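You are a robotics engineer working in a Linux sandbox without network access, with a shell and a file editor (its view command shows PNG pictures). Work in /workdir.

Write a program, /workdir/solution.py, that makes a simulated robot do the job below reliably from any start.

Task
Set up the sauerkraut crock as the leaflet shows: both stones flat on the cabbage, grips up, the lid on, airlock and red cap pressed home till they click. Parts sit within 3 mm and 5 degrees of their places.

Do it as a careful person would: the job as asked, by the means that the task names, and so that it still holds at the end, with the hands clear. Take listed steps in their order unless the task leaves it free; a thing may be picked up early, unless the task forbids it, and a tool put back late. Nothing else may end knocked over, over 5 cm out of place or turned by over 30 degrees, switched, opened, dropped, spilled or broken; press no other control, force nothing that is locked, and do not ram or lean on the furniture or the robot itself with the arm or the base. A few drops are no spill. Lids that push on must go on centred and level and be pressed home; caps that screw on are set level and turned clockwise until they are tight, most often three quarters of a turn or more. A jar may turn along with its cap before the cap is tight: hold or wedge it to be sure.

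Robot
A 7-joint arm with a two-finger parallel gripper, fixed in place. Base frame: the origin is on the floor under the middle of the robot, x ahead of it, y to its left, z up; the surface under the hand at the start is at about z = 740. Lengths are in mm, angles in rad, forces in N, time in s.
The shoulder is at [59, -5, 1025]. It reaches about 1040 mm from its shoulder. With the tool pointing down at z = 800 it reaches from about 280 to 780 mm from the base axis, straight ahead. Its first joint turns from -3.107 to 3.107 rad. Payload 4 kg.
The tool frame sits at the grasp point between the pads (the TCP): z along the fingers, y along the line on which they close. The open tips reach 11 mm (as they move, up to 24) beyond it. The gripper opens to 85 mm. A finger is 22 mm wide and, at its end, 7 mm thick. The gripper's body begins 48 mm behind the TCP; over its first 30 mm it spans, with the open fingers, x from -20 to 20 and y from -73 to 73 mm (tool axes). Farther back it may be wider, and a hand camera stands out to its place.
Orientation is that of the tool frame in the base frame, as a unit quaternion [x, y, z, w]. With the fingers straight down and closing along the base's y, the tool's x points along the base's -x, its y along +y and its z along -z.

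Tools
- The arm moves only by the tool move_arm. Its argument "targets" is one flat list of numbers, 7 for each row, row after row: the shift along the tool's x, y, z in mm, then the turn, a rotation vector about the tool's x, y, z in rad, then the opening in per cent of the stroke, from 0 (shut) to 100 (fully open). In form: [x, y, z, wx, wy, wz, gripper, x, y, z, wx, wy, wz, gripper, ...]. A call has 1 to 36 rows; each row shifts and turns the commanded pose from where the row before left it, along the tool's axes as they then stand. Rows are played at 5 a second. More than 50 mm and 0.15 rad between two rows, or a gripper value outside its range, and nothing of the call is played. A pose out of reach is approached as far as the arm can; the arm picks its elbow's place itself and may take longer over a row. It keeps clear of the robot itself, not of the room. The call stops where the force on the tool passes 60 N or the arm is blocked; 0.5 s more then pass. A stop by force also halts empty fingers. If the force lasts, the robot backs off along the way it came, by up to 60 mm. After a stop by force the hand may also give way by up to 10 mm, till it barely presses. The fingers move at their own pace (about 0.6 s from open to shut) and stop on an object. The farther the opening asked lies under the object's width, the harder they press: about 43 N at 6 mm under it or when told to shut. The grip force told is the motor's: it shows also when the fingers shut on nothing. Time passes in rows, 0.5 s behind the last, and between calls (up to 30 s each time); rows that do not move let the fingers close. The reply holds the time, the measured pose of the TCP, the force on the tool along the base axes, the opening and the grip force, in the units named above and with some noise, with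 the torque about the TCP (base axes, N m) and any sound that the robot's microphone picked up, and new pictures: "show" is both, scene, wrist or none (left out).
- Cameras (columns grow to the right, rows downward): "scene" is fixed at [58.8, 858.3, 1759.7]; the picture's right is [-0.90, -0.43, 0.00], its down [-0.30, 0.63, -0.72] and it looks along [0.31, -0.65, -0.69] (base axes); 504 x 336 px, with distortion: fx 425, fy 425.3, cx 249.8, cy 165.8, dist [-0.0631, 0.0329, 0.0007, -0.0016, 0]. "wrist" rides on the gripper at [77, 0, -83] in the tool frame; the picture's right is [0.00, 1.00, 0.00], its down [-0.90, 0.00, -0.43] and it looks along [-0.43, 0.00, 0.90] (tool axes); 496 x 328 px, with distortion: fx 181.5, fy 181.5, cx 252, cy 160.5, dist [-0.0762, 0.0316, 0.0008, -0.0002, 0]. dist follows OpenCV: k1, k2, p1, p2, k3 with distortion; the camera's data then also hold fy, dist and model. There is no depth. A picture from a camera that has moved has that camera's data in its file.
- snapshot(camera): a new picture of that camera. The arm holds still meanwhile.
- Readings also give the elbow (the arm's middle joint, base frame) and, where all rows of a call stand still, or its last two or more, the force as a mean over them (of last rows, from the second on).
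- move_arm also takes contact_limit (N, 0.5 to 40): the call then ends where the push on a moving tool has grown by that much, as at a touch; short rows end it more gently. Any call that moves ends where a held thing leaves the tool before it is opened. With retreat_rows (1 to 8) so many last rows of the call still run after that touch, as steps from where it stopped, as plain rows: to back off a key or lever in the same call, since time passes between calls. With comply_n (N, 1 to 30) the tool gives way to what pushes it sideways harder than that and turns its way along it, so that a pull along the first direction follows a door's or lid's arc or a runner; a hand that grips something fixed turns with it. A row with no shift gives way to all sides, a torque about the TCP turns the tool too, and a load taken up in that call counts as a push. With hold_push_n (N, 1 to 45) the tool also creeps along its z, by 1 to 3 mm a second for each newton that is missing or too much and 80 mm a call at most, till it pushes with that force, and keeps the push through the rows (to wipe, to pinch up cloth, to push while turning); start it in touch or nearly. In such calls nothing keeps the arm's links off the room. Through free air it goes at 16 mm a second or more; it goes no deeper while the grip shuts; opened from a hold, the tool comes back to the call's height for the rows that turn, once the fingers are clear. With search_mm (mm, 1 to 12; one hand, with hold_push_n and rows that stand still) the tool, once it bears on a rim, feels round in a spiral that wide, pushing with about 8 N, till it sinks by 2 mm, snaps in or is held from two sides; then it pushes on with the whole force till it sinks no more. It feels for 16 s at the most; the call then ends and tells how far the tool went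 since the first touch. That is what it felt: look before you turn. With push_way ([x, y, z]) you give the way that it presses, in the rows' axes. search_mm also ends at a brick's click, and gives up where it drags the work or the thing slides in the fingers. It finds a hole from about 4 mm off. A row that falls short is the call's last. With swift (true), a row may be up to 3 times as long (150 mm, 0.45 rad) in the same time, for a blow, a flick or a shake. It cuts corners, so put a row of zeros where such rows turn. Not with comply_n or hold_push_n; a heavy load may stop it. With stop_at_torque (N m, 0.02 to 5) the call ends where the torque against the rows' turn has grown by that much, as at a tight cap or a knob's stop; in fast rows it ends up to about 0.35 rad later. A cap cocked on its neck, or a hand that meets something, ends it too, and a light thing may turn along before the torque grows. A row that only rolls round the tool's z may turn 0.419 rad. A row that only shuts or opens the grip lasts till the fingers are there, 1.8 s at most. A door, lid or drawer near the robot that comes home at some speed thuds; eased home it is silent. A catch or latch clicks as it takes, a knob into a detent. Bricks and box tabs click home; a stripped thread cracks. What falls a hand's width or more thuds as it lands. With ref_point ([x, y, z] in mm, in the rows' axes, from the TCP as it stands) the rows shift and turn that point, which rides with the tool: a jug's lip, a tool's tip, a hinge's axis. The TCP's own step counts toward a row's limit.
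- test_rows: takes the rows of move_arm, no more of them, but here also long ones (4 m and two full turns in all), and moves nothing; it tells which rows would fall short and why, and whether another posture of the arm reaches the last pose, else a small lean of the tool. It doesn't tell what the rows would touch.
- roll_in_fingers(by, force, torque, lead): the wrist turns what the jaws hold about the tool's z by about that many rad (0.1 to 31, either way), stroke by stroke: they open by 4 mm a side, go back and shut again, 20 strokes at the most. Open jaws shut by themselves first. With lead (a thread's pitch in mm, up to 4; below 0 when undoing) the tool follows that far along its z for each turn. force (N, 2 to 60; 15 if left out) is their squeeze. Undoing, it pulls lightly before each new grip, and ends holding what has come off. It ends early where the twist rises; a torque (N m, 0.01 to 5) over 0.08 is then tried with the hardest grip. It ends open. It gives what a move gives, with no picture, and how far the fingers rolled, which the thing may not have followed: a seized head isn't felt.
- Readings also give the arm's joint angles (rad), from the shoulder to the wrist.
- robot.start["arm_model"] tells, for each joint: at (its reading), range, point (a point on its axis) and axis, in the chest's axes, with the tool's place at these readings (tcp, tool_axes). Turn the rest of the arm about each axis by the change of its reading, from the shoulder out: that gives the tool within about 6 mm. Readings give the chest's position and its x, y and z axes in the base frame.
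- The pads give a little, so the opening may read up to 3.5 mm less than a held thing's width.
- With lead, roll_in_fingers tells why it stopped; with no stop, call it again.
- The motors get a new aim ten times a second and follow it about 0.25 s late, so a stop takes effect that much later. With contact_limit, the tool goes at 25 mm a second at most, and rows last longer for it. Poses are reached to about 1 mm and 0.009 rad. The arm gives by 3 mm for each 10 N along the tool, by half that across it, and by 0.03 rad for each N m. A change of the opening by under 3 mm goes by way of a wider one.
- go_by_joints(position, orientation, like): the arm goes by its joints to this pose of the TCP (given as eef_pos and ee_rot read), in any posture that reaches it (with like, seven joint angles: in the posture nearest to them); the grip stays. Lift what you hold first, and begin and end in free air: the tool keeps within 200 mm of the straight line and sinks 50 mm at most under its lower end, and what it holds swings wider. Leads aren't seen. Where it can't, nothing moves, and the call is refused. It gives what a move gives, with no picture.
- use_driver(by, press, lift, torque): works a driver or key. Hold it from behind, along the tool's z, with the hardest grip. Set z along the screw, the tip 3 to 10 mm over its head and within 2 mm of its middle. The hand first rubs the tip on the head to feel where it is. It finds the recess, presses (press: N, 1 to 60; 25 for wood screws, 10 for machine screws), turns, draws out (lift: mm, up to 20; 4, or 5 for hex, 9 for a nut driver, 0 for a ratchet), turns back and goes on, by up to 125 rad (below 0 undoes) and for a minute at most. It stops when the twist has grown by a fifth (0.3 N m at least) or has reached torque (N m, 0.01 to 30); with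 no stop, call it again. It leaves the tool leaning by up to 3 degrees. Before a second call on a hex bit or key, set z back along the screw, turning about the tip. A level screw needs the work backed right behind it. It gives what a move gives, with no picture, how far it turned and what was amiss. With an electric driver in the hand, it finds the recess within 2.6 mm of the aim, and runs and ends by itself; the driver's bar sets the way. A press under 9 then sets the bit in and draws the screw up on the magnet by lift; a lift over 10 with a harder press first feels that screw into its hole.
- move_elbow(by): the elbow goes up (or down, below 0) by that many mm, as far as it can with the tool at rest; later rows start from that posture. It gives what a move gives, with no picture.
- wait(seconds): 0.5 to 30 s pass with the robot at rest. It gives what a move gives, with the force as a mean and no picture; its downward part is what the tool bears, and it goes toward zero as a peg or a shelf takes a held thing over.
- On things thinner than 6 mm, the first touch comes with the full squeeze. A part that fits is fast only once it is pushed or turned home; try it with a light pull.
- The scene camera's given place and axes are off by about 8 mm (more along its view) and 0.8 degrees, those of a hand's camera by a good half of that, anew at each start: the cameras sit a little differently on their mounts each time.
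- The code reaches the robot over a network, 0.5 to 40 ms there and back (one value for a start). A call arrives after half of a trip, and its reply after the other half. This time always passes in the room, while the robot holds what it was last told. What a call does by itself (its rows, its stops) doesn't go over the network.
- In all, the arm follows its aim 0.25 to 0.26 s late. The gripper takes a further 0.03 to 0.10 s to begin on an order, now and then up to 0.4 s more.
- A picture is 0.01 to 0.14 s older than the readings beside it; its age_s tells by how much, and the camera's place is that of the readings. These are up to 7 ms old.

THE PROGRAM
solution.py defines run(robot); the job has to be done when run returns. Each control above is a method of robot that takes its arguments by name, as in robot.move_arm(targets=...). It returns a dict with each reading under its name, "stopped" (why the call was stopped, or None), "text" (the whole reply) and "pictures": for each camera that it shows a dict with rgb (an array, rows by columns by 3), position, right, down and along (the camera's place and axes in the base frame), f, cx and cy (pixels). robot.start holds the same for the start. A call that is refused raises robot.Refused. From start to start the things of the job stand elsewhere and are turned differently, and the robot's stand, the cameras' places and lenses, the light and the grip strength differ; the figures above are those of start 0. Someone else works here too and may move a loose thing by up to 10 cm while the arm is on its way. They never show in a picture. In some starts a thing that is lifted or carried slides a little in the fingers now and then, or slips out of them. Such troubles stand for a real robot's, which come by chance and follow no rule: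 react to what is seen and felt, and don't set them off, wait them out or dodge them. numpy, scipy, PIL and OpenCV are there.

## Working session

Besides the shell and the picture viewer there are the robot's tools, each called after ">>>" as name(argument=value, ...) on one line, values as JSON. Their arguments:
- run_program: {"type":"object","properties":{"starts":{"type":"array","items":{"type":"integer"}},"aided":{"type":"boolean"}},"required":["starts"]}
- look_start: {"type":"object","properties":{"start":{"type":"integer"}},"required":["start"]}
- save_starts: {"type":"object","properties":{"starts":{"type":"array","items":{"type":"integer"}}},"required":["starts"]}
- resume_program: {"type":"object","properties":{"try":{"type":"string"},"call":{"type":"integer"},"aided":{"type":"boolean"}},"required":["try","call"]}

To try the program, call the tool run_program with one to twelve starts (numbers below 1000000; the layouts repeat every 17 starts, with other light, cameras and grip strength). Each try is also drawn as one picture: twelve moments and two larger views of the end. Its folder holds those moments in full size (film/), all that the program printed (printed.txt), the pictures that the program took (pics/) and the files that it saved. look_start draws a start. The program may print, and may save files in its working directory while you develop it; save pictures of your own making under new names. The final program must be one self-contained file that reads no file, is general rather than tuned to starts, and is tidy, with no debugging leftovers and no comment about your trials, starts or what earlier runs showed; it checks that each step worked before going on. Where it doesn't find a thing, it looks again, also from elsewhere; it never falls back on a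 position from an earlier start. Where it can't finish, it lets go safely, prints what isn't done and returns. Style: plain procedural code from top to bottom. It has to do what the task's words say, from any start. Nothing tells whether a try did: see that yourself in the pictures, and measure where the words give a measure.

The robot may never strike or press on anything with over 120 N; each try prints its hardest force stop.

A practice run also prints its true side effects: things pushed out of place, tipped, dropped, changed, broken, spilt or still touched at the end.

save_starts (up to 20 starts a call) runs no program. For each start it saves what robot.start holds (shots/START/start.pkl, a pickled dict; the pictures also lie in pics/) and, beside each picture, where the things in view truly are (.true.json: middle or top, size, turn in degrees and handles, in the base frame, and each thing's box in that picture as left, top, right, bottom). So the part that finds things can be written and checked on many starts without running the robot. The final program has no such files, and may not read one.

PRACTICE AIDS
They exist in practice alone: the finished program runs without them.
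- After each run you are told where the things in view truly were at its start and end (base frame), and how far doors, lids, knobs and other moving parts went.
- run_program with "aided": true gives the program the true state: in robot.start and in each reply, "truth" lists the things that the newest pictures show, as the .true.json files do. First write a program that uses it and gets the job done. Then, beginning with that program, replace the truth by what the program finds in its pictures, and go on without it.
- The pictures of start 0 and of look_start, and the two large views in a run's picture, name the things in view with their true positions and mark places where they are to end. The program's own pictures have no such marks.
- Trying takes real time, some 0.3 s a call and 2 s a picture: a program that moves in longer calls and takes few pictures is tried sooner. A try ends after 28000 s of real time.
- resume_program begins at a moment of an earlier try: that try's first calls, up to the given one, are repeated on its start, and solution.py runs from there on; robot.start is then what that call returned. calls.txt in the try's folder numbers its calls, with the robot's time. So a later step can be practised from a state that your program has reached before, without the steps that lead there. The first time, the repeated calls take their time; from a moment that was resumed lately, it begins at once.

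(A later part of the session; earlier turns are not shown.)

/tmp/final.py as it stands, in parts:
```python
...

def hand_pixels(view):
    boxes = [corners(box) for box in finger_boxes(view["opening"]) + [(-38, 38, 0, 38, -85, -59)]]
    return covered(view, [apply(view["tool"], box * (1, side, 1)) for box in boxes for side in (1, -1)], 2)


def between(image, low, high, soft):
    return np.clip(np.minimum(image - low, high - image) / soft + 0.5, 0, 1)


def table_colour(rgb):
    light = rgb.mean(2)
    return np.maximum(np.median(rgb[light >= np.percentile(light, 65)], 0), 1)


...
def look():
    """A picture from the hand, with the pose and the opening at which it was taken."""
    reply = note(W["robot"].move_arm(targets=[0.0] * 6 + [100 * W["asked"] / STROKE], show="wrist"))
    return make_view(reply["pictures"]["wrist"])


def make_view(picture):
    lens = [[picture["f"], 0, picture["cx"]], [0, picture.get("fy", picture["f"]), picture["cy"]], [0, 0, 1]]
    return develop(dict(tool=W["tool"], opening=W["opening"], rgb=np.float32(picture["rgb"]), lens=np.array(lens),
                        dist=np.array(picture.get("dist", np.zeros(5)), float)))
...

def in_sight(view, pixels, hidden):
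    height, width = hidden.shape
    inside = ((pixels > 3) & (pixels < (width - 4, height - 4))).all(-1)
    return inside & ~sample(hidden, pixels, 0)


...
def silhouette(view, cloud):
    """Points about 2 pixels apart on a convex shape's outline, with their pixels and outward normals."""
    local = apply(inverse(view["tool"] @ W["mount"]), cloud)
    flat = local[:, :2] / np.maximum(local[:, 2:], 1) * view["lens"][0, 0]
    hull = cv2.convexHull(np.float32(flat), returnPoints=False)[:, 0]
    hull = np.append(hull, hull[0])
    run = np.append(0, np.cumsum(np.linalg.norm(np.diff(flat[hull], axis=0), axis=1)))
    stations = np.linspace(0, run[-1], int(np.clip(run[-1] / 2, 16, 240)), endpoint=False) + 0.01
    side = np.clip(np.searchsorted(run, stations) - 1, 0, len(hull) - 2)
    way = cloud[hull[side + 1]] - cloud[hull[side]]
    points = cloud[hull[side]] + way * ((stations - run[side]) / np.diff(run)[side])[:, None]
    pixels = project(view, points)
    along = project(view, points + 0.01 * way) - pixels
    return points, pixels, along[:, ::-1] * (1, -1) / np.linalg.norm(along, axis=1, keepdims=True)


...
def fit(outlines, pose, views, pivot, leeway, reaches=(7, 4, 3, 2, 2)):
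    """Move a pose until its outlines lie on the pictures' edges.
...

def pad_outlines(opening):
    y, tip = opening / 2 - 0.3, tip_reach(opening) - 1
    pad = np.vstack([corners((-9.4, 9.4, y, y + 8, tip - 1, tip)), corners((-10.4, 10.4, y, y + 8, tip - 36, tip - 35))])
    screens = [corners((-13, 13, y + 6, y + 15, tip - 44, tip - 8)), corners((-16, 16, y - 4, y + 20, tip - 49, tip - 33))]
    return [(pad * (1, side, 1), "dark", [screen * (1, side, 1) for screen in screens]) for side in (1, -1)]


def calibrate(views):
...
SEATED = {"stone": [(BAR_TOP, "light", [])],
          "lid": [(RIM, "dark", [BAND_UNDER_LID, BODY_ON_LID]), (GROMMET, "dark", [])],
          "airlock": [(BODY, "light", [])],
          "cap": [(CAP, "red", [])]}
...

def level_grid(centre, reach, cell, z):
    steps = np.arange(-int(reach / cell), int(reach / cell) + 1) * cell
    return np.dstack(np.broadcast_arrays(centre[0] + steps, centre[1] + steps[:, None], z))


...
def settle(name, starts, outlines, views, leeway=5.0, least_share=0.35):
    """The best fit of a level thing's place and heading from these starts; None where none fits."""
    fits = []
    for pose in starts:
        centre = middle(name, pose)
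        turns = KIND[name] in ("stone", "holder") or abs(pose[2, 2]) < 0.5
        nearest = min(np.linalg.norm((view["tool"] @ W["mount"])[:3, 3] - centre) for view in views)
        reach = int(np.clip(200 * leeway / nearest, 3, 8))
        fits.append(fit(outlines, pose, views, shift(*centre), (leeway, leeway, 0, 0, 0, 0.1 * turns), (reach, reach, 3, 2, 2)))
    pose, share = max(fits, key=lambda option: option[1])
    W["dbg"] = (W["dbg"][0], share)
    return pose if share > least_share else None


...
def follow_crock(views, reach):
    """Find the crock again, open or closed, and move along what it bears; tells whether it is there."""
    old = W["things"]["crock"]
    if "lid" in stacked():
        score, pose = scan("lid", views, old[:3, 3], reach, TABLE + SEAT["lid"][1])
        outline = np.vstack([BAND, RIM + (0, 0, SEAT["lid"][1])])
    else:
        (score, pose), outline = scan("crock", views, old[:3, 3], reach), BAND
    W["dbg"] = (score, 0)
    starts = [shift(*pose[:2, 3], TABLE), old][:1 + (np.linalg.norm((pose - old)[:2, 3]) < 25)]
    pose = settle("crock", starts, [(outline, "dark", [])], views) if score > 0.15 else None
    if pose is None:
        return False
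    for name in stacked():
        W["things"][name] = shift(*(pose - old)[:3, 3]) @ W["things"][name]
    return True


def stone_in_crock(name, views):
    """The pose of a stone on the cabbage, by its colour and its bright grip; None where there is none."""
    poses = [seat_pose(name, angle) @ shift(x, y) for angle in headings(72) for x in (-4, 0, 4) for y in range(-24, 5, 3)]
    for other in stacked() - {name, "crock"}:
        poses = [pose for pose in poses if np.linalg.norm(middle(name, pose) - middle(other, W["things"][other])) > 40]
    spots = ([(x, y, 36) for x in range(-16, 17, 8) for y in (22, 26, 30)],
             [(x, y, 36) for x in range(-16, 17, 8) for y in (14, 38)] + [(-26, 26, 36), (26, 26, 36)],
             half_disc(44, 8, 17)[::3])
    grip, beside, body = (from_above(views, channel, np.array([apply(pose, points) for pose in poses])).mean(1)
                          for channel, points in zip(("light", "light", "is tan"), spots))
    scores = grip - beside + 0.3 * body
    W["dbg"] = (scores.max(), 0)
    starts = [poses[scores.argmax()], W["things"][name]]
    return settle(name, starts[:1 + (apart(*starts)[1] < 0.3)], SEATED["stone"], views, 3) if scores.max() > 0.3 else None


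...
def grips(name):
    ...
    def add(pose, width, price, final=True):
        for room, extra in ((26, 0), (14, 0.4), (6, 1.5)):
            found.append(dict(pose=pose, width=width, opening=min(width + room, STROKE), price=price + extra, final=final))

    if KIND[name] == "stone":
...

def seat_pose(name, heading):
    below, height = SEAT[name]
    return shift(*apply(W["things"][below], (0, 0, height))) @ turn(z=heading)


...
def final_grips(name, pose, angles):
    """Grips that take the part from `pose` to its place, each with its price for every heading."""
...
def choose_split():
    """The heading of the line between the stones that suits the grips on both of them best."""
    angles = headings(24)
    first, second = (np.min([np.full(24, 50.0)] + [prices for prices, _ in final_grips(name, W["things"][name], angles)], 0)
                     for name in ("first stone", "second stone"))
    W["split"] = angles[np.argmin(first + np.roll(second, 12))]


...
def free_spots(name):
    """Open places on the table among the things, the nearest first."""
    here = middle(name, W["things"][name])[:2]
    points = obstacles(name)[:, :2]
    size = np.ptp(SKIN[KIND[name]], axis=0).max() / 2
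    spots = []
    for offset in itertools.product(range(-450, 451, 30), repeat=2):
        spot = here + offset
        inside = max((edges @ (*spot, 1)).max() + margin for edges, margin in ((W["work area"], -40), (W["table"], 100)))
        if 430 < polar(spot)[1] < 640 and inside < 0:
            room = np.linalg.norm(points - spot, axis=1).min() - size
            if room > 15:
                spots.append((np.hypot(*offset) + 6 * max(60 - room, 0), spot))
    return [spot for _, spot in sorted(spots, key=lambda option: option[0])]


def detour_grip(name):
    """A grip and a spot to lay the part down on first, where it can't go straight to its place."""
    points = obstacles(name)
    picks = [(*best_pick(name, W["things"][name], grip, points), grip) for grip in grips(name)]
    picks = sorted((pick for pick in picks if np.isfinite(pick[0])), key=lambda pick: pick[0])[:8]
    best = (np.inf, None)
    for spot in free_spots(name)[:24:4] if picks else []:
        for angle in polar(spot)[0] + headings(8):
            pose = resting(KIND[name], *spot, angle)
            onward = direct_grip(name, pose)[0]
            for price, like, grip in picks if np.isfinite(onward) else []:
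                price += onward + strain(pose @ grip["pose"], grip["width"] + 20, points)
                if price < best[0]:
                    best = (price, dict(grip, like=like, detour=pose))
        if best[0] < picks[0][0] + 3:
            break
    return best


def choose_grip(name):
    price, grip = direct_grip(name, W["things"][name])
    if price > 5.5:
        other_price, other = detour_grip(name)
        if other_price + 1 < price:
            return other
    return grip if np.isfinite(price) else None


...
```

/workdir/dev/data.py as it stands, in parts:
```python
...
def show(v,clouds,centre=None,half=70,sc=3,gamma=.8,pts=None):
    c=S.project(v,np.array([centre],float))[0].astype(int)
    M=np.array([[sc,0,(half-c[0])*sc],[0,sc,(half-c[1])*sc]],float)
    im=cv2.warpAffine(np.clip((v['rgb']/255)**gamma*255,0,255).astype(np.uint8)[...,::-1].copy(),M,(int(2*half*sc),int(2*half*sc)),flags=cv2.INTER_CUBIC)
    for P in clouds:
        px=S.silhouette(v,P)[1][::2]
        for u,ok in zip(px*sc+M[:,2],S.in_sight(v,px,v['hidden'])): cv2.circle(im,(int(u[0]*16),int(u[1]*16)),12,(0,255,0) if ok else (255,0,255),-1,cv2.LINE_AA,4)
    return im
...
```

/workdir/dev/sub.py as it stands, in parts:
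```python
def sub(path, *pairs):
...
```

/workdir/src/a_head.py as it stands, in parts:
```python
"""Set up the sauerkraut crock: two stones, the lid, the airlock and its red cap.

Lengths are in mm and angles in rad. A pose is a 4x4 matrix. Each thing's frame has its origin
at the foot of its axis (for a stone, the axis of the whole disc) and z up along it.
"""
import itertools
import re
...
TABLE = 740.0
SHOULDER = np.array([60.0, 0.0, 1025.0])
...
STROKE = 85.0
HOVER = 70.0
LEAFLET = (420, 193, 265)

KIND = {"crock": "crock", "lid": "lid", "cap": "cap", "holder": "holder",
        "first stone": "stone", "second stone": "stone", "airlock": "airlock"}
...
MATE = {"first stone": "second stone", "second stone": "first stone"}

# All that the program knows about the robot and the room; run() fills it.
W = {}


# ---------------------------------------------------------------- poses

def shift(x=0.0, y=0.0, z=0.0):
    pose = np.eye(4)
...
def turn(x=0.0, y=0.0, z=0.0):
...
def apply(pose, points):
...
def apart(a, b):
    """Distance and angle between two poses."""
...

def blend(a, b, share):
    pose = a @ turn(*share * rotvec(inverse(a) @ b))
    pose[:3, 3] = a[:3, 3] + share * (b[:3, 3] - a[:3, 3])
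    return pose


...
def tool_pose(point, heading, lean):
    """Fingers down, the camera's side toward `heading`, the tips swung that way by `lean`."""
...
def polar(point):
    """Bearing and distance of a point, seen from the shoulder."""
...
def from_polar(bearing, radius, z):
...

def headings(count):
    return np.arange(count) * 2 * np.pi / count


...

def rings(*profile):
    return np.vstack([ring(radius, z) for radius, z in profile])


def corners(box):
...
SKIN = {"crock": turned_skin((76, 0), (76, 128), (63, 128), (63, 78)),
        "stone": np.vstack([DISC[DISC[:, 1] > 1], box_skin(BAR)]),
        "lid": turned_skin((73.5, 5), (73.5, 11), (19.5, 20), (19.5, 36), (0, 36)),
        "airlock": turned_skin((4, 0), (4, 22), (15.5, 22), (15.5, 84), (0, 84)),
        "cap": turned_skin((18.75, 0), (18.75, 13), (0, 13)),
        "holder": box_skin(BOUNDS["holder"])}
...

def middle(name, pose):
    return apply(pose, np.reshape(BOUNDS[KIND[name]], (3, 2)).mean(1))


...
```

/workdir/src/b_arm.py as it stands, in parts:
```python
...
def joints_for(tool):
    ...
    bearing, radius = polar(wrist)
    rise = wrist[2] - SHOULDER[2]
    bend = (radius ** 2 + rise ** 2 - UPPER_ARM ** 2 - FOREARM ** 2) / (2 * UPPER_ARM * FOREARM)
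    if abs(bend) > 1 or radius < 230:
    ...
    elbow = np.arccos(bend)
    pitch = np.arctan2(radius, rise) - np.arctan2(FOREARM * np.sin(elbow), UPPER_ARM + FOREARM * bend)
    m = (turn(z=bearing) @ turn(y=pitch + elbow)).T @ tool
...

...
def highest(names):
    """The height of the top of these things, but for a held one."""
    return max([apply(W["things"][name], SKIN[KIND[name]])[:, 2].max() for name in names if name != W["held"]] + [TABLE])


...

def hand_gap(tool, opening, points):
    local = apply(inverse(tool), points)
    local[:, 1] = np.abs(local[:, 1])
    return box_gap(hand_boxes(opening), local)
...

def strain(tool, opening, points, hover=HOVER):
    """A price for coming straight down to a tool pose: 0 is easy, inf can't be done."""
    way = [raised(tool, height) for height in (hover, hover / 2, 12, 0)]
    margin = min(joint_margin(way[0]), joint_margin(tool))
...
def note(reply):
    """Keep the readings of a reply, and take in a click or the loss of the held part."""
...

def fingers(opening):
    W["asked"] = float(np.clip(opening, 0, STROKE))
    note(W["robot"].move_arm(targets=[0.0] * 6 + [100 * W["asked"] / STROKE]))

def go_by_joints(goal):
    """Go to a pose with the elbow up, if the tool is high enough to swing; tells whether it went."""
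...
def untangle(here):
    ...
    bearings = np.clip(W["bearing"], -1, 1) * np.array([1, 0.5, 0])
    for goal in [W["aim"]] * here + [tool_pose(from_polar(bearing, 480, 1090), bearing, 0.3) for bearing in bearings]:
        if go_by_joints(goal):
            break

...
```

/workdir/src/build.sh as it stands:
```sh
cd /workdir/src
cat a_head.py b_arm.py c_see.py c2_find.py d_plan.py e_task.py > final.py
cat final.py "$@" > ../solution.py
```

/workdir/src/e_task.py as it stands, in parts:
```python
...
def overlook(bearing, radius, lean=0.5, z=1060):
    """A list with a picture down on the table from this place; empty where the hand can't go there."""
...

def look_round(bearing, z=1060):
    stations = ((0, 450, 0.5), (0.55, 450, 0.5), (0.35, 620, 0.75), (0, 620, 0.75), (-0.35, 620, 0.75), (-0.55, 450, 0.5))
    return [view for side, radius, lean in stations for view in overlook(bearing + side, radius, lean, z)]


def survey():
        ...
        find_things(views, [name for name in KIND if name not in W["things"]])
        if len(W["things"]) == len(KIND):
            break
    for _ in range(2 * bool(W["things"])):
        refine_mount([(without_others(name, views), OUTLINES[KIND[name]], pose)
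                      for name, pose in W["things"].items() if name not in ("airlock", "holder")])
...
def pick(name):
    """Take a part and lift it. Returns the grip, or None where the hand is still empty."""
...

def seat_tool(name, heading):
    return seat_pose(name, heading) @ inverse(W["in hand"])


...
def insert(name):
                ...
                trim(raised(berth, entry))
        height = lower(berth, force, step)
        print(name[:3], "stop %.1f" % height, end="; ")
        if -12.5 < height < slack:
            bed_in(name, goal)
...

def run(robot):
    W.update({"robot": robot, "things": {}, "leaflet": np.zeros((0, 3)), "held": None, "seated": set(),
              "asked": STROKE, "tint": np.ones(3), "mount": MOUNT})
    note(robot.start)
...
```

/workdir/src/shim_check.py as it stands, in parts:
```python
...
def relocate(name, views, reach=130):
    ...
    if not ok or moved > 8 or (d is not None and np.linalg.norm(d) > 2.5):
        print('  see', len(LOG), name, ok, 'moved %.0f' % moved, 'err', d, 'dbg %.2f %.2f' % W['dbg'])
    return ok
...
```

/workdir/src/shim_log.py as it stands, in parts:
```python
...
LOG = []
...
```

```bash
cd /workdir/dev; python3 - <<'E'
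from sub import sub
import re
p='/workdir/src/c2_find.py'; s=open(p).read()
s=re.sub(r'(?m)^ *W\["dbg2?"\] = .*\n','',s); open(p,'w').write(s)
sub('e_task.py',('''        print(name[:3], "stop %.1f" % height, end="; ")
''',''),('''        height = lower(berth, force, step)
        if -12.5 < height < slack:
''','''        if -12.5 < lower(berth, force, step) < slack:
'''))
s=open('/workdir/src/shim_check.py').read()
s=s.replace(", 'dbg %.2f %.2f' % W['dbg'])",")")
s+='''_lower = lower
def lower(goal, force, step, beyond=14):
    import inspect
    h = _lower(goal, force, step, beyond)
    if inspect.stack(0)[1].function == 'insert' and abs(h) > 2.5: print('  ins', len(LOG), W['held'], 'stop %.1f' % h)
    return h
'''
open('/workdir/src/shim_check.py','w').write(s)
E
cd ..; sh src/build.sh shim_log.py shim_check.py; awk 'length>120{print FILENAME":"FNR": "length}' src/a_head.py src/b_arm.py src/c_see.py src/c2_find.py src/d_plan.py src/e_task.py; grep -n "dbg\|print(" src/final.py; python3 - <<'E'
import ast,re
src=open('/workdir/src/final.py').read(); t=ast.parse(src)
names=[n.name for n in t.body if isinstance(n,ast.FunctionDef)]
for n in t.body:
    if isinstance(n,ast.Assign):
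        names+=[x.id for tg in n.targets for x in ast.walk(tg) if isinstance(x,ast.Name)]
uses={}
for n in ast.walk(t):
    if isinstance(n,ast.Name) and isinstance(n.ctx,ast.Load): uses[n.id]=uses.get(n.id,0)+1
print('unused',[n for n in names if not uses.get(n)])
print('nodoc',[n.name for n in t.body if isinstance(n,ast.FunctionDef) and not ast.get_docstring(n)])
for f in t.body:
    if isinstance(f,ast.FunctionDef):
        st={x.id for x in ast.walk(f) if isinstance(x,ast.Name) and isinstance(x.ctx,ast.Store)}|{a.arg for a in f.args.args}
        ld={x.id for x in ast.walk(f) if isinstance(x,ast.Name) and isinstance(x.ctx,ast.Load)}
        if st-ld-{'_'}: print('unused local',f.name,st-ld)
        sh=st&set(names)
        if sh: print('shadow',f.name,sh)
print(sorted(set(re.findall(r'W\["([^"]+)"\]',src))))
print(len(src.splitlines()))
E
```

```text
src/b_arm.py:36: 121
src/c_see.py:188: 121
src/c_see.py:189: 123
src/c2_find.py:146: 128
src/c2_find.py:200: 122
src/c2_find.py:210: 122
src/d_plan.py:18: 123
src/d_plan.py:102: 124
src/d_plan.py:121: 121
src/e_task.py:16: 122
1464:    print("Not in place: " + ", ".join(undone) if undone else "The crock is set up.")
unused []
nodoc ['shift', 'turn', 'inverse', 'apply', 'rotvec', 'blend', 'wrap', 'raised', 'heading_of', 'from_polar', 'headings', 'ring', 'rings', 'corners', 'half_disc', 'middle', 'hand_gap', 'fingers', 'hand_pixels', 'between', 'table_colour', 'make_view', 'sample', 'in_sight', 'pad_outlines', 'level_grid', 'seat_pose', 'choose_grip', 'look_round', 'seat_tool', 'run']
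shadow joints_for {'rise'}
shadow strain {'hover'}
unused local in_sight {'view'}
shadow silhouette {'run'}
shadow stone_in_crock {'beside'}
shadow detour_grip {'pick'}
['aim', 'asked', 'bearing', 'cap upside down', 'held', 'in hand', 'leaflet', 'mount', 'opening', 'pads', 'robot', 'seated', 'split', 'table', 'things', 'tint', 'tool', 'width', 'work area']
1464
```

```bash
cd /workdir/dev; python3 - <<'E'
from sub import sub
sub('a_head.py',
('''"""Set up the sauerkraut crock: two stones, the lid, the airlock and its red cap.

''','''"""Set up the sauerkraut crock: two stones, the lid, the airlock and its red cap.

The hand camera surveys the table and fits each thing's shape to its pictures. Each part is then
looked at again, taken, measured between the fingers, felt into its place and looked at once more.

'''),
('''HOVER = 70.0
LEAFLET = (420, 193, 265)
''','''HOVER = 70.0
# Width, depth and height of the leaflet's sloping face.
LEAFLET = (420, 193, 265)
'''),
('''# All that the program knows about the robot and the room; run() fills it.
''','''# All that the program knows about the robot and the room; run() fills it.
#   tool, aim: the measured and the commanded tool pose; opening, asked: the same for the fingers
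#   held, width, in hand: the part in the fingers, its width there and its pose in the tool frame
#   things: each thing's pose as last seen; seated: the parts that were felt or heard to seat
#   bearing, table, work area, leaflet: where the work lies; split: the line between the stones
#   mount, pads, tint: the hand camera's calibration
'''),
('''    rise = wrist[2] - SHOULDER[2]
    bend = (radius ** 2 + rise ** 2''','''    height = wrist[2] - SHOULDER[2]
    bend = (radius ** 2 + height ** 2''') if False else ('def blend(a, b, share):\n','def blend(a, b, share):\n    """The pose that lies this share of the way from a to b."""\n'),
('def headings(count):\n','def headings(count):\n    """So many angles, evenly spread over a full turn."""\n'),
('def rings(*profile):\n','def rings(*profile):\n    """Points on circles about the z axis, each given by its radius and height."""\n'),
('def middle(name, pose):\n','def middle(name, pose):\n    """The middle of the box round a thing."""\n'))
sub('b_arm.py',
('''    rise = wrist[2] - SHOULDER[2]
    bend = (radius ** 2 + rise ** 2''','''    height = wrist[2] - SHOULDER[2]
    bend = (radius ** 2 + height ** 2'''),
('np.arctan2(radius, rise)','np.arctan2(radius, height)'),
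('''    return max([apply(W["things"][name], SKIN[KIND[name]])[:, 2].max() for name in names if name != W["held"]] + [TABLE])
''','''    tops = [apply(W["things"][name], SKIN[KIND[name]])[:, 2].max() for name in names if name != W["held"]]
    return max(tops, default=TABLE)
'''),
('def hand_gap(tool, opening, points):\n','def hand_gap(tool, opening, points):\n    """Least distance to points from the hand."""\n'),
('def strain(tool, opening, points, hover=HOVER):','def strain(tool, opening, points, drop=HOVER):'),
('(hover, hover / 2, 12, 0)','(drop, drop / 2, 12, 0)'),
('def fingers(opening):\n','def fingers(opening):\n    """Ask for this opening and wait for the fingers."""\n'))
s=open('/workdir/src/c_see.py').read()+'\0'+open('/workdir/src/c2_find.py').read()
s=s.replace('in_sight(view, pixels, ','in_sight(pixels, ')
a,b=s.split('\0'); open('/workdir/src/c_see.py','w').write(a); open('/workdir/src/c2_find.py','w').write(b)
sub('c_see.py',
('def hand_pixels(view):\n','def hand_pixels(view):\n    """The pixels that the robot\'s own fingers and palm cover."""\n'),
('def between(image, low, high, soft):\n','def between(image, low, high, soft):\n    """1 where a value lies between the limits, fading to 0 over `soft` at each of them."""\n'),
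('def table_colour(rgb):\n','def table_colour(rgb):\n    """The colour of the brightest third of a picture."""\n'),
('def in_sight(pixels, hidden):\n','def in_sight(pixels, hidden):\n    """Which pixels lie inside the picture and are not hidden."""\n'),
('''    run = np.append(0, np.cumsum(np.linalg.norm(np.diff(flat[hull], axis=0), axis=1)))
    stations = np.linspace(0, run[-1], int(np.clip(run[-1] / 2, 16, 240)), endpoint=False) + 0.01
    side = np.clip(np.searchsorted(run, stations) - 1, 0, len(hull) - 2)
''','''    arc = np.append(0, np.cumsum(np.linalg.norm(np.diff(flat[hull], axis=0), axis=1)))
    stations = np.linspace(0, arc[-1], int(np.clip(arc[-1] / 2, 16, 240)), endpoint=False) + 0.01
    side = np.clip(np.searchsorted(arc, stations) - 1, 0, len(hull) - 2)
'''),
('((stations - run[side]) / np.diff(run)[side])','((stations - arc[side]) / np.diff(arc)[side])'),
('def pad_outlines(opening):\n','def pad_outlines(opening):\n    """The outlines of the two finger pads in the tool frame."""\n'),
('''    pad = np.vstack([corners((-9.4, 9.4, y, y + 8, tip - 1, tip)), corners((-10.4, 10.4, y, y + 8, tip - 36, tip - 35))])
    screens = [corners((-13, 13, y + 6, y + 15, tip - 44, tip - 8)), corners((-16, 16, y - 4, y + 20, tip - 49, tip - 33))]
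''','''    pad = np.vstack([corners((-9.4, 9.4, y, y + 8, tip - 1, tip)),
                     corners((-10.4, 10.4, y, y + 8, tip - 36, tip - 35))])
    screens = [corners((-13, 13, y + 6, y + 15, tip - 44, tip - 8)),
               corners((-16, 16, y - 4, y + 20, tip - 49, tip - 33))]
'''),
('''    reply = note(W["robot"].move_arm(targets=[0.0] * 6 + [100 * W["asked"] / STROKE], show="wrist"))
    return make_view(reply["pictures"]["wrist"])


def make_view(picture):
''','''    reply = note(W["robot"].move_arm(targets=[0.0] * 6 + [100 * W["asked"] / STROKE], show="wrist"))
    return make_view(reply["pictures"]["wrist"])


def make_view(picture):
    """A developed picture together with its lens and the present readings."""
'''))
sub('c2_find.py',
('def level_grid(centre, reach, cell, z):\n','def level_grid(centre, reach, cell, z):\n    """A square grid of points at the height z."""\n'),
('''        fits.append(fit(outlines, pose, views, shift(*centre), (leeway, leeway, 0, 0, 0, 0.1 * turns), (reach, reach, 3, 2, 2)))
''','''        freedom = (leeway, leeway, 0, 0, 0, 0.1 * turns)
        fits.append(fit(outlines, pose, views, shift(*centre), freedom, (reach, reach, 3, 2, 2)))
'''),
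('''    poses = [seat_pose(name, angle) @ shift(x, y) for angle in headings(72) for x in (-4, 0, 4) for y in range(-24, 5, 3)]
''','''    poses = [seat_pose(name, angle) @ shift(x, y)
             for angle in headings(72) for x in (-4, 0, 4) for y in range(-24, 5, 3)]
'''),
('''    grip, beside, body = (''','''    grip, around, body = ('''),
('grip - beside + 0.3','grip - around + 0.3'),
('''    starts = [poses[scores.argmax()], W["things"][name]]
    return settle(name, starts[:1 + (apart(*starts)[1] < 0.3)], SEATED["stone"], views, 3) if scores.max() > 0.3 else None
''','''    if scores.max() <= 0.3:
        return None
    starts = [poses[scores.argmax()]]
    if apart(starts[0], W["things"][name])[1] < 0.3:
        starts.append(W["things"][name])
    return settle(name, starts, SEATED["stone"], views, 3)
'''),
('''    starts = [shift(*pose[:2, 3], TABLE), old][:1 + (np.linalg.norm((pose - old)[:2, 3]) < 25)]
    pose = settle("crock", starts, [(outline, "dark", [])], views) if score > 0.15 else None
    if pose is None:
''','''    if score <= 0.15:
        return False
    starts = [shift(*pose[:2, 3], TABLE)]
    if apart(starts[0], old)[0] < 25:
        starts.append(old)
    pose = settle("crock", starts, [(outline, "dark", [])], views)
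    if pose is None:
'''))
sub('d_plan.py',
('''            found.append(dict(pose=pose, width=width, opening=min(width + room, STROKE), price=price + extra, final=final))
''','''            opening = min(width + room, STROKE)
            found.append(dict(pose=pose, width=width, opening=opening, price=price + extra, final=final))
'''),
('def seat_pose(name, heading):\n','def seat_pose(name, heading):\n    """A part\'s pose in its place, on the thing below it as last seen."""\n'),
('''    first, second = (np.min([np.full(24, 50.0)] + [prices for prices, _ in final_grips(name, W["things"][name], angles)], 0)
                     for name in ("first stone", "second stone"))
''','''    options = ([prices for prices, _ in final_grips(name, W["things"][name], angles)] for name in MATE)
    first, second = (np.min([np.full(24, 50.0)] + prices, 0) for prices in options)
'''),
('''        inside = max((edges @ (*spot, 1)).max() + margin for edges, margin in ((W["work area"], -40), (W["table"], 100)))
        if 430 < polar(spot)[1] < 640 and inside < 0:
''','''        inside = (W["work area"] @ (*spot, 1)).max() < 40 and (W["table"] @ (*spot, 1)).max() < -100
        if inside and 430 < polar(spot)[1] < 640:
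'''),
('''    picks = sorted((pick for pick in picks if np.isfinite(pick[0])), key=lambda pick: pick[0])[:8]
''','''    picks = sorted((option for option in picks if np.isfinite(option[0])), key=lambda option: option[0])[:8]
'''),
('def choose_grip(name):\n','def choose_grip(name):\n    """The best grip on a part where it lies, with a detour if need be; None where there is none."""\n'))
sub('e_task.py',
('''def look_round(bearing, z=1060):
    stations = ((0, 450, 0.5), (0.55, 450, 0.5), (0.35, 620, 0.75), (0, 620, 0.75), (-0.35, 620, 0.75), (-0.55, 450, 0.5))
    return [view for side, radius, lean in stations for view in overlook(bearing + side, radius, lean, z)]
''','''def look_round(bearing):
    """Pictures of the table from six places about this bearing."""
    stations = ((0, 450, 0.5), (0.55, 450, 0.5), (0.35, 620, 0.75),
                (0, 620, 0.75), (-0.35, 620, 0.75), (-0.55, 450, 0.5))
    return [view for side, radius, lean in stations for view in overlook(bearing + side, radius, lean)]
'''),
('def seat_tool(name, heading):\n','def seat_tool(name, heading):\n    """The tool pose at which the held part sits in its place."""\n'),
('def run(robot):\n','def run(robot):\n    """Find everything, put the parts in place in the leaflet\'s order, and report."""\n'),
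('''        if len(W["things"]) == len(KIND):
            break
    for _ in range(2 * bool(W["things"])):
''','''        if len(W["things"]) == len(KIND):
            break
    for _ in range(2 if W["things"] else 0):
'''))
sub('b_arm.py',
('''    for goal in [W["aim"]] * here + [tool_pose(from_polar(bearing, 480, 1090), bearing, 0.3) for bearing in bearings]:
        if go_by_joints(goal):
''','''    goals = [tool_pose(from_polar(bearing, 480, 1090), bearing, 0.3) for bearing in bearings]
    for goal in [W["aim"]] + goals if here else goals:
        if go_by_joints(goal):
'''))
E
sed -i 's/S.in_sight(v,px,/S.in_sight(px,/' *.py; cd ..; sh src/build.sh shim_log.py shim_check.py; cp src/final.py /tmp/final.py; awk 'length>120{print FILENAME":"FNR": "length}' src/final.py; python3 /tmp/p.py | head -2; cp src/final.py src/final_027b.py
```

```text
027_start81 9 direct inf None detour 0.68 1.56 [ 37.1 509.8 755.5] 1.64 2.05
027_start81 1.55 direct inf None detour 1.70 1.56 [ 37.1 509.8 755.5] 1.6 1.23
```

>>> run_program(starts=[132,149,94,95,97,99,100,101,102,103,104,105], aided=true)

```text
start 132: the program ran to its end; ended at 307 s after 155 calls; force stops 0; side effects: none; picture: runs/029_start132/film.png
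truly, at the start (base frame, mm): stoneware crock middle [186.0, 613.0, 804.0], turned -174.0 degrees; weighting stone middle [80.0, 398.0, 758.0], turned 51.0 degrees; weighting stone middle [365.0, 495.0, 758.0], turned 162.0 degrees; crock lid middle [-66.0, 709.0, 758.0], turned -81.0 degrees; airlock middle [68.0, 540.0, 756.0], turned 1.0 degrees; red airlock cap middle [395.0, 746.0, 746.0], turned 6.0 degrees
truly, at the end (base frame, mm): stoneware crock middle [186.0, 613.0, 804.0], turned -174.0 degrees; crock lid middle [185.0, 612.0, 879.0], turned -141.0 degrees; airlock middle [185.0, 612.0, 917.0], turned -129.0 degrees; red airlock cap middle [185.0, 612.0, 956.0], turned 21.0 degrees
  ! 2 2.1 ['play', 'rise', 'untangle', 'survey'] ["out of reach, approached as far as the arm can: row 4 (row 4: the arm would meet the robot's body; short by 4.0 mm and 0.0 rad)"] None [ -62.3  371.3 1123.6] 85.0
  see 24 first stone False moved 0 err [-88.6  18.    0. ]
  see 26 first stone True moved 90 err [-0.4  0.1  0. ]
The crock is set up.
END done ['airlock', 'cap', 'first stone', 'lid', 'second stone'] t 306.9 calls 155 pics 36 cpu 22

start 149: the program ran to its end; ended at 337 s after 173 calls; force stops 0; side effects: none; picture: runs/029_start149/film.png
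truly, at the start (base frame, mm): stoneware crock middle [186.0, 613.0, 804.0], turned -174.0 degrees; weighting stone middle [80.0, 398.0, 758.0], turned 51.0 degrees; weighting stone middle [365.0, 495.0, 758.0], turned 162.0 degrees; crock lid middle [-66.0, 709.0, 758.0], turned -81.0 degrees; airlock middle [68.0, 540.0, 756.0], turned 1.0 degrees; red airlock cap middle [395.0, 746.0, 746.0], turned 6.0 degrees; airlock holder middle [-245.0, 600.0, 756.0], turned 0.0 degrees
truly, at the end (base frame, mm): stoneware crock middle [186.0, 613.0, 804.0], turned -174.0 degrees; crock lid middle [185.0, 611.0, 879.0], turned -126.0 degrees; airlock middle [185.0, 611.0, 917.0], turned -110.0 degrees; red airlock cap middle [185.0, 611.0, 956.0], turned 21.0 degrees
  hand 53 second stone [-1.8  0.  -0.6] tilt 0
  see 78 lid False moved 0 err [ 33.8 -68.3   0. ]
  see 80 lid True moved 77 err [-0.2  0.5  0. ]
The crock is set up.
END done ['airlock', 'cap', 'first stone', 'lid', 'second stone'] t 336.9 calls 173 pics 36 cpu 22

start 94: the program ran to its end; ended at 283 s after 139 calls; force stops 0; side effects: none; picture: runs/029_start94/film.png
truly, at the start (base frame, mm): stoneware crock middle [584.0, -77.0, 804.0], turned 100.0 degrees; weighting stone middle [754.0, 100.0, 758.0], turned -31.0 degrees; weighting stone middle [756.0, -200.0, 758.0], turned 56.0 degrees; crock lid middle [764.0, 322.0, 758.0], turned -22.0 degrees; airlock middle [505.0, 308.0, 756.0], turned -179.0 degrees; red airlock cap middle [586.0, -221.0, 746.0], turned -61.0 degrees
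truly, at the end (base frame, mm): stoneware crock middle [584.0, -77.0, 804.0], turned 100.0 degrees; crock lid middle [584.0, -77.0, 879.0], turned -82.0 degrees; airlock middle [584.0, -77.0, 917.0], turned 166.0 degrees; red airlock cap middle [584.0, -77.0, 956.0], turned -31.0 degrees
  ins 61 second stone stop 3.2
The crock is set up.
END done ['airlock', 'cap', 'first stone', 'lid', 'second stone'] t 283.3 calls 139 pics 29 cpu 20

start 95: the program ran to its end; ended at 297 s after 142 calls; force stops 0; side effects: none; picture: runs/029_start95/film.png
truly, at the start (base frame, mm): stoneware crock middle [608.0, 65.0, 804.0], turned 87.0 degrees; weighting stone middle [482.0, 240.0, 758.0], turned -165.0 degrees; weighting stone middle [693.0, -189.0, 758.0], turned 14.0 degrees; crock lid middle [676.0, 251.0, 758.0], turned 11.0 degrees; airlock middle [505.0, 527.0, 756.0], turned -83.0 degrees; red airlock cap middle [521.0, -82.0, 746.0], turned -76.0 degrees
truly, at the end (base frame, mm): stoneware crock middle [608.0, 65.0, 804.0], turned 87.0 degrees; crock lid middle [608.0, 66.0, 879.0], turned 0.0 degrees; airlock middle [608.0, 66.0, 917.0], turned 169.0 degrees; red airlock cap middle [608.0, 66.0, 956.0], turned -1.0 degrees
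  ins 32 first stone stop 4.2
  ! 49 111.0 ['play', 'travel', 'overlook', 'search'] [] stopped in row 1: the held thing left the tool; the commanded pose is now the measured one [ 694.7 -193.   855.3] 0.0
  see 54 second stone True moved 4 err [1.7 2.2 0. ]
The crock is set up.
END done ['airlock', 'cap', 'first stone', 'lid', 'second stone'] t 297.0 calls 142 pics 32 cpu 22

start 97: the program ran to its end; ended at 275 s after 125 calls; force stops 0; side effects: none; picture: runs/029_start97/film.png
truly, at the start (base frame, mm): stoneware crock middle [538.0, 418.0, 804.0], turned 152.0 degrees; weighting stone middle [367.0, 493.0, 758.0], turned -149.0 degrees; weighting stone middle [609.0, 243.0, 758.0], turned -129.0 degrees; crock lid middle [511.0, 678.0, 758.0], turned -42.0 degrees; airlock middle [234.0, 488.0, 756.0], turned 34.0 degrees; red airlock cap middle [710.0, 373.0, 746.0], turned -73.0 degrees; airlock holder middle [228.0, 592.0, 756.0], turned -50.0 degrees
truly, at the end (base frame, mm): stoneware crock middle [538.0, 418.0, 804.0], turned 152.0 degrees; crock lid middle [539.0, 418.0, 879.0], turned -62.0 degrees; airlock middle [539.0, 418.0, 917.0], turned -93.0 degrees; red airlock cap middle [539.0, 418.0, 956.0], turned -58.0 degrees; airlock holder middle [228.0, 592.0, 756.0], turned -50.0 degrees
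  hand 74 lid [ 1.8  0.  -0.8] tilt 0
  ins 76 lid stop 2.7
The crock is set up.
END done ['airlock', 'cap', 'first stone', 'lid', 'second stone'] t 274.9 calls 125 pics 29 cpu 19

start 99: the program ran to its end; ended at 298 s after 135 calls; force stops 0; side effects: none; picture: runs/029_start99/film.png
truly, at the start (base frame, mm): stoneware crock middle [625.0, -84.0, 804.0], turned 99.0 degrees; weighting stone middle [574.0, 115.0, 758.0], turned 2.0 degrees; weighting stone middle [493.0, -309.0, 758.0], turned 98.0 degrees; crock lid middle [743.0, 193.0, 758.0], turned -90.0 degrees; airlock middle [725.0, 364.0, 756.0], turned 97.0 degrees; red airlock cap middle [744.0, 70.0, 746.0], turned -109.0 degrees
truly, at the end (base frame, mm): stoneware crock middle [625.0, -84.0, 804.0], turned 99.0 degrees; crock lid middle [624.0, -84.0, 879.0], turned -123.0 degrees; airlock middle [624.0, -84.0, 917.0], turned 166.0 degrees; red airlock cap middle [624.0, -84.0, 956.0], turned -123.0 degrees
  see 94 airlock True moved 9 err [ 0.4 -0.  -0.5]
The crock is set up.
END done ['airlock', 'cap', 'first stone', 'lid', 'second stone'] t 297.8 calls 135 pics 33 cpu 23

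start 100: the program ran to its end; ended at 307 s after 146 calls; force stops 0; side effects: none; picture: runs/029_start100/film.png
truly, at the start (base frame, mm): stoneware crock middle [521.0, 307.0, 804.0], turned -42.0 degrees; weighting stone middle [411.0, 509.0, 758.0], turned 131.0 degrees; weighting stone middle [701.0, 194.0, 758.0], turned -12.0 degrees; crock lid middle [557.0, 574.0, 758.0], turned -36.0 degrees; airlock middle [298.0, 463.0, 756.0], turned -62.0 degrees; red airlock cap middle [732.0, 328.0, 746.0], turned -153.0 degrees; airlock holder middle [321.0, 598.0, 756.0], turned -45.0 degrees
truly, at the end (base frame, mm): stoneware crock middle [521.0, 307.0, 804.0], turned -42.0 degrees; crock lid middle [519.0, 308.0, 879.0], turned -48.0 degrees; airlock middle [519.0, 308.0, 917.0], turned 46.0 degrees; red airlock cap middle [519.0, 308.0, 956.0], turned -157.0 degrees; airlock holder middle [321.0, 598.0, 756.0], turned -45.0 degrees
  ! 31 78.8 ['play', 'feel', 'lower', 'lower'] [] stopped in row 5: the held thing left the tool; the commanded pose is now the measured one [534.7 285.7 928.8] 0.3
  ins 32 None stop 3.6
  see 36 first stone False moved 0 err [  0.3  -0.9 -78. ]
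  see 38 first stone False moved 0 err [  0.3  -0.9 -78. ]
  see 40 first stone False moved 0 err [  0.3  -0.9 -78. ]
  see 40 first stone True moved 58 err [-0.4 -0.3  0. ]
The crock is set up.
END done ['airlock', 'cap', 'first stone', 'lid', 'second stone'] t 306.8 calls 146 pics 35 cpu 20

start 101: the program ran to its end; ended at 338 s after 159 calls; force stops 0; side effects: none; picture: runs/029_start101/film.png
truly, at the start (base frame, mm): stoneware crock middle [473.0, -172.0, 804.0], turned 72.0 degrees; weighting stone middle [664.0, -190.0, 758.0], turned -72.0 degrees; weighting stone middle [643.0, -420.0, 758.0], turned 132.0 degrees; crock lid middle [698.0, 54.0, 758.0], turned -93.0 degrees; airlock middle [664.0, 211.0, 756.0], turned -4.0 degrees; red airlock cap middle [815.0, -166.0, 746.0], turned 45.0 degrees; airlock holder middle [600.0, 195.0, 756.0], turned -90.0 degrees
truly, at the end (base frame, mm): stoneware crock middle [473.0, -172.0, 804.0], turned 72.0 degrees; crock lid middle [472.0, -172.0, 879.0], turned -124.0 degrees; airlock middle [472.0, -172.0, 917.0], turned 141.0 degrees; red airlock cap middle [472.0, -172.0, 956.0], turned 29.0 degrees; airlock holder middle [600.0, 195.0, 756.0], turned -90.0 degrees
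  ! 25 65.8 ['play', 'travel', 'overlook', 'search'] [] stopped in row 1: the held thing left the tool; the commanded pose is now the measured one [ 661.6 -192.7  855.6] 0.0
  hand 108 airlock [-0.8 -0.4  2.2] tilt 90
The crock is set up.
END done ['airlock', 'cap', 'first stone', 'lid', 'second stone'] t 338.2 calls 159 pics 36 cpu 24

start 102: the program ran to its end; ended at 319 s after 152 calls; force stops 0; side effects: none; picture: runs/029_start102/film.png
truly, at the start (base frame, mm): stoneware crock middle [408.0, -87.0, 804.0], turned -78.0 degrees; weighting stone middle [527.0, 129.0, 758.0], turned -166.0 degrees; weighting stone middle [584.0, -80.0, 758.0], turned 14.0 degrees; crock lid middle [696.0, 79.0, 758.0], turned -97.0 degrees; airlock middle [507.0, 333.0, 756.0], turned 151.0 degrees; red airlock cap middle [715.0, -89.0, 746.0], turned 89.0 degrees; airlock holder middle [440.0, 295.0, 756.0], turned -87.0 degrees
truly, at the end (base frame, mm): stoneware crock middle [408.0, -87.0, 804.0], turned -78.0 degrees; crock lid middle [408.0, -86.0, 879.0], turned -113.0 degrees; airlock middle [408.0, -86.0, 917.0], turned -38.0 degrees; red airlock cap middle [408.0, -86.0, 956.0], turned 88.0 degrees; airlock holder middle [440.0, 295.0, 756.0], turned -87.0 degrees
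The crock is set up.
END done ['airlock', 'cap', 'first stone', 'lid', 'second stone'] t 318.9 calls 152 pics 33 cpu 24

start 103: the program ran to its end; ended at 504 s after 256 calls; force stops 0; side effects: none; picture: runs/029_start103/film.png
truly, at the start (base frame, mm): stoneware crock middle [626.0, -247.0, 804.0], turned -70.0 degrees; weighting stone middle [740.0, 200.0, 758.0], turned -76.0 degrees; weighting stone middle [624.0, -418.0, 758.0], turned -37.0 degrees; crock lid middle [602.0, -2.0, 758.0], turned -135.0 degrees; airlock middle [434.0, 17.0, 756.0], turned 124.0 degrees; red airlock cap middle [402.0, -220.0, 746.0], turned -87.0 degrees
truly, at the end (base frame, mm): stoneware crock middle [626.0, -247.0, 804.0], turned -70.0 degrees; crock lid middle [624.0, -247.0, 879.0], turned -168.0 degrees; airlock middle [624.0, -247.0, 917.0], turned 4.0 degrees; red airlock cap middle [544.0, -232.0, 759.0], turned -94.0 degrees; airlock holder middle [550.0, 195.0, 756.0], turned -90.0 degrees; leaflet middle [857.0, -248.0, 873.0], turned -85.0 degrees
  see 28 first stone True moved 1 err [ 2.5 -0.7  0. ]
  hand 37 first stone [ 1.6 -0.3  1.1] tilt 1
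  see 58 second stone False moved 0 err [55.5 55.9  0. ]
  see 61 second stone True moved 74 err [-5.1 13.8  0. ]
  see 65 second stone True moved 14 err [-0.3  0.4  0. ]
  ins 83 second stone stop 5.2
  hand 131 airlock [ 0.2 -0.  -3.3] tilt 90
  ! 176 329.4 ['play', 'travel', 'hover', 'line_up'] ['heard: thud'] stopped in row 21: the held thing left the tool; the commanded pose is now the measured one [ 478.8 -229.8 1028.9] 0.0
  see 181 cap True moved 55 err [ 1.6 -0.2  0.5]
  ! 193 361.2 ['play', 'travel', 'hover', 'line_up'] ['heard: thud'] stopped in row 15: the held thing left the tool; the commanded pose is now the measured one [ 444.1 -221.7 1030.6] 0.3
  see 197 cap False moved 0 err [-101.5    6.1  -12.5]
  see 200 cap False moved 0 err [-101.5    6.1  -12.5]
  see 203 cap False moved 0 err [-101.5    6.1  -12.5]
  see 220 cap False moved 0 err [-101.5    6.1  -12.5]
  see 236 cap False moved 0 err [-101.5    6.1  -12.5]
  see 253 cap False moved 0 err [-101.5    6.1  -12.5]
Not in place: cap
END done ['airlock', 'first stone', 'lid', 'second stone'] t 503.7 calls 256 pics 59 cpu 27

start 104: the program ran to its end; ended at 318 s after 152 calls; force stops 0; side effects: none; picture: runs/029_start104/film.png
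truly, at the start (base frame, mm): stoneware crock middle [703.0, -37.0, 804.0], turned 89.0 degrees; weighting stone middle [519.0, 150.0, 758.0], turned 43.0 degrees; weighting stone middle [718.0, -196.0, 758.0], turned 68.0 degrees; crock lid middle [735.0, 206.0, 758.0], turned -90.0 degrees; airlock middle [517.0, 386.0, 756.0], turned 27.0 degrees; red airlock cap middle [583.0, -87.0, 746.0], turned 25.0 degrees
truly, at the end (base frame, mm): stoneware crock middle [703.0, -37.0, 804.0], turned 89.0 degrees; crock lid middle [703.0, -37.0, 879.0], turned -107.0 degrees; airlock middle [703.0, -37.0, 917.0], turned 141.0 degrees; red airlock cap middle [703.0, -37.0, 956.0], turned -21.0 degrees
  see 22 first stone True moved 5 err [-1.6 -5.6  0. ]
  ! 101 200.1 ['play', 'rise', 'pick', 'move'] [] stopped in row 5: the held thing left the tool; the commanded pose is now the measured one [522.4 375.8 836. ] 0.0
The crock is set up.
END done ['airlock', 'cap', 'first stone', 'lid', 'second stone'] t 318.3 calls 152 pics 34 cpu 25

start 105: the program ran to its end; ended at 303 s after 144 calls; force stops 0; side effects: none; picture: runs/029_start105/film.png
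truly, at the start (base frame, mm): stoneware crock middle [656.0, -176.0, 804.0], turned 5.0 degrees; weighting stone middle [488.0, -35.0, 758.0], turned 6.0 degrees; weighting stone middle [413.0, -288.0, 758.0], turned -158.0 degrees; crock lid middle [694.0, 41.0, 758.0], turned -104.0 degrees; airlock middle [532.0, 84.0, 756.0], turned -105.0 degrees; red airlock cap middle [730.0, -312.0, 746.0], turned 79.0 degrees; airlock holder middle [600.0, 195.0, 756.0], turned -90.0 degrees
truly, at the end (base frame, mm): stoneware crock middle [656.0, -176.0, 804.0], turned 5.0 degrees; crock lid middle [655.0, -177.0, 879.0], turned -120.0 degrees; airlock middle [655.0, -177.0, 917.0], turned 176.0 degrees; red airlock cap middle [655.0, -177.0, 956.0], turned 94.0 degrees; airlock holder middle [600.0, 195.0, 756.0], turned -90.0 degrees
The crock is set up.
END done ['airlock', 'cap', 'first stone', 'lid', 'second stone'] t 302.9 calls 144 pics 33 cpu 23
```

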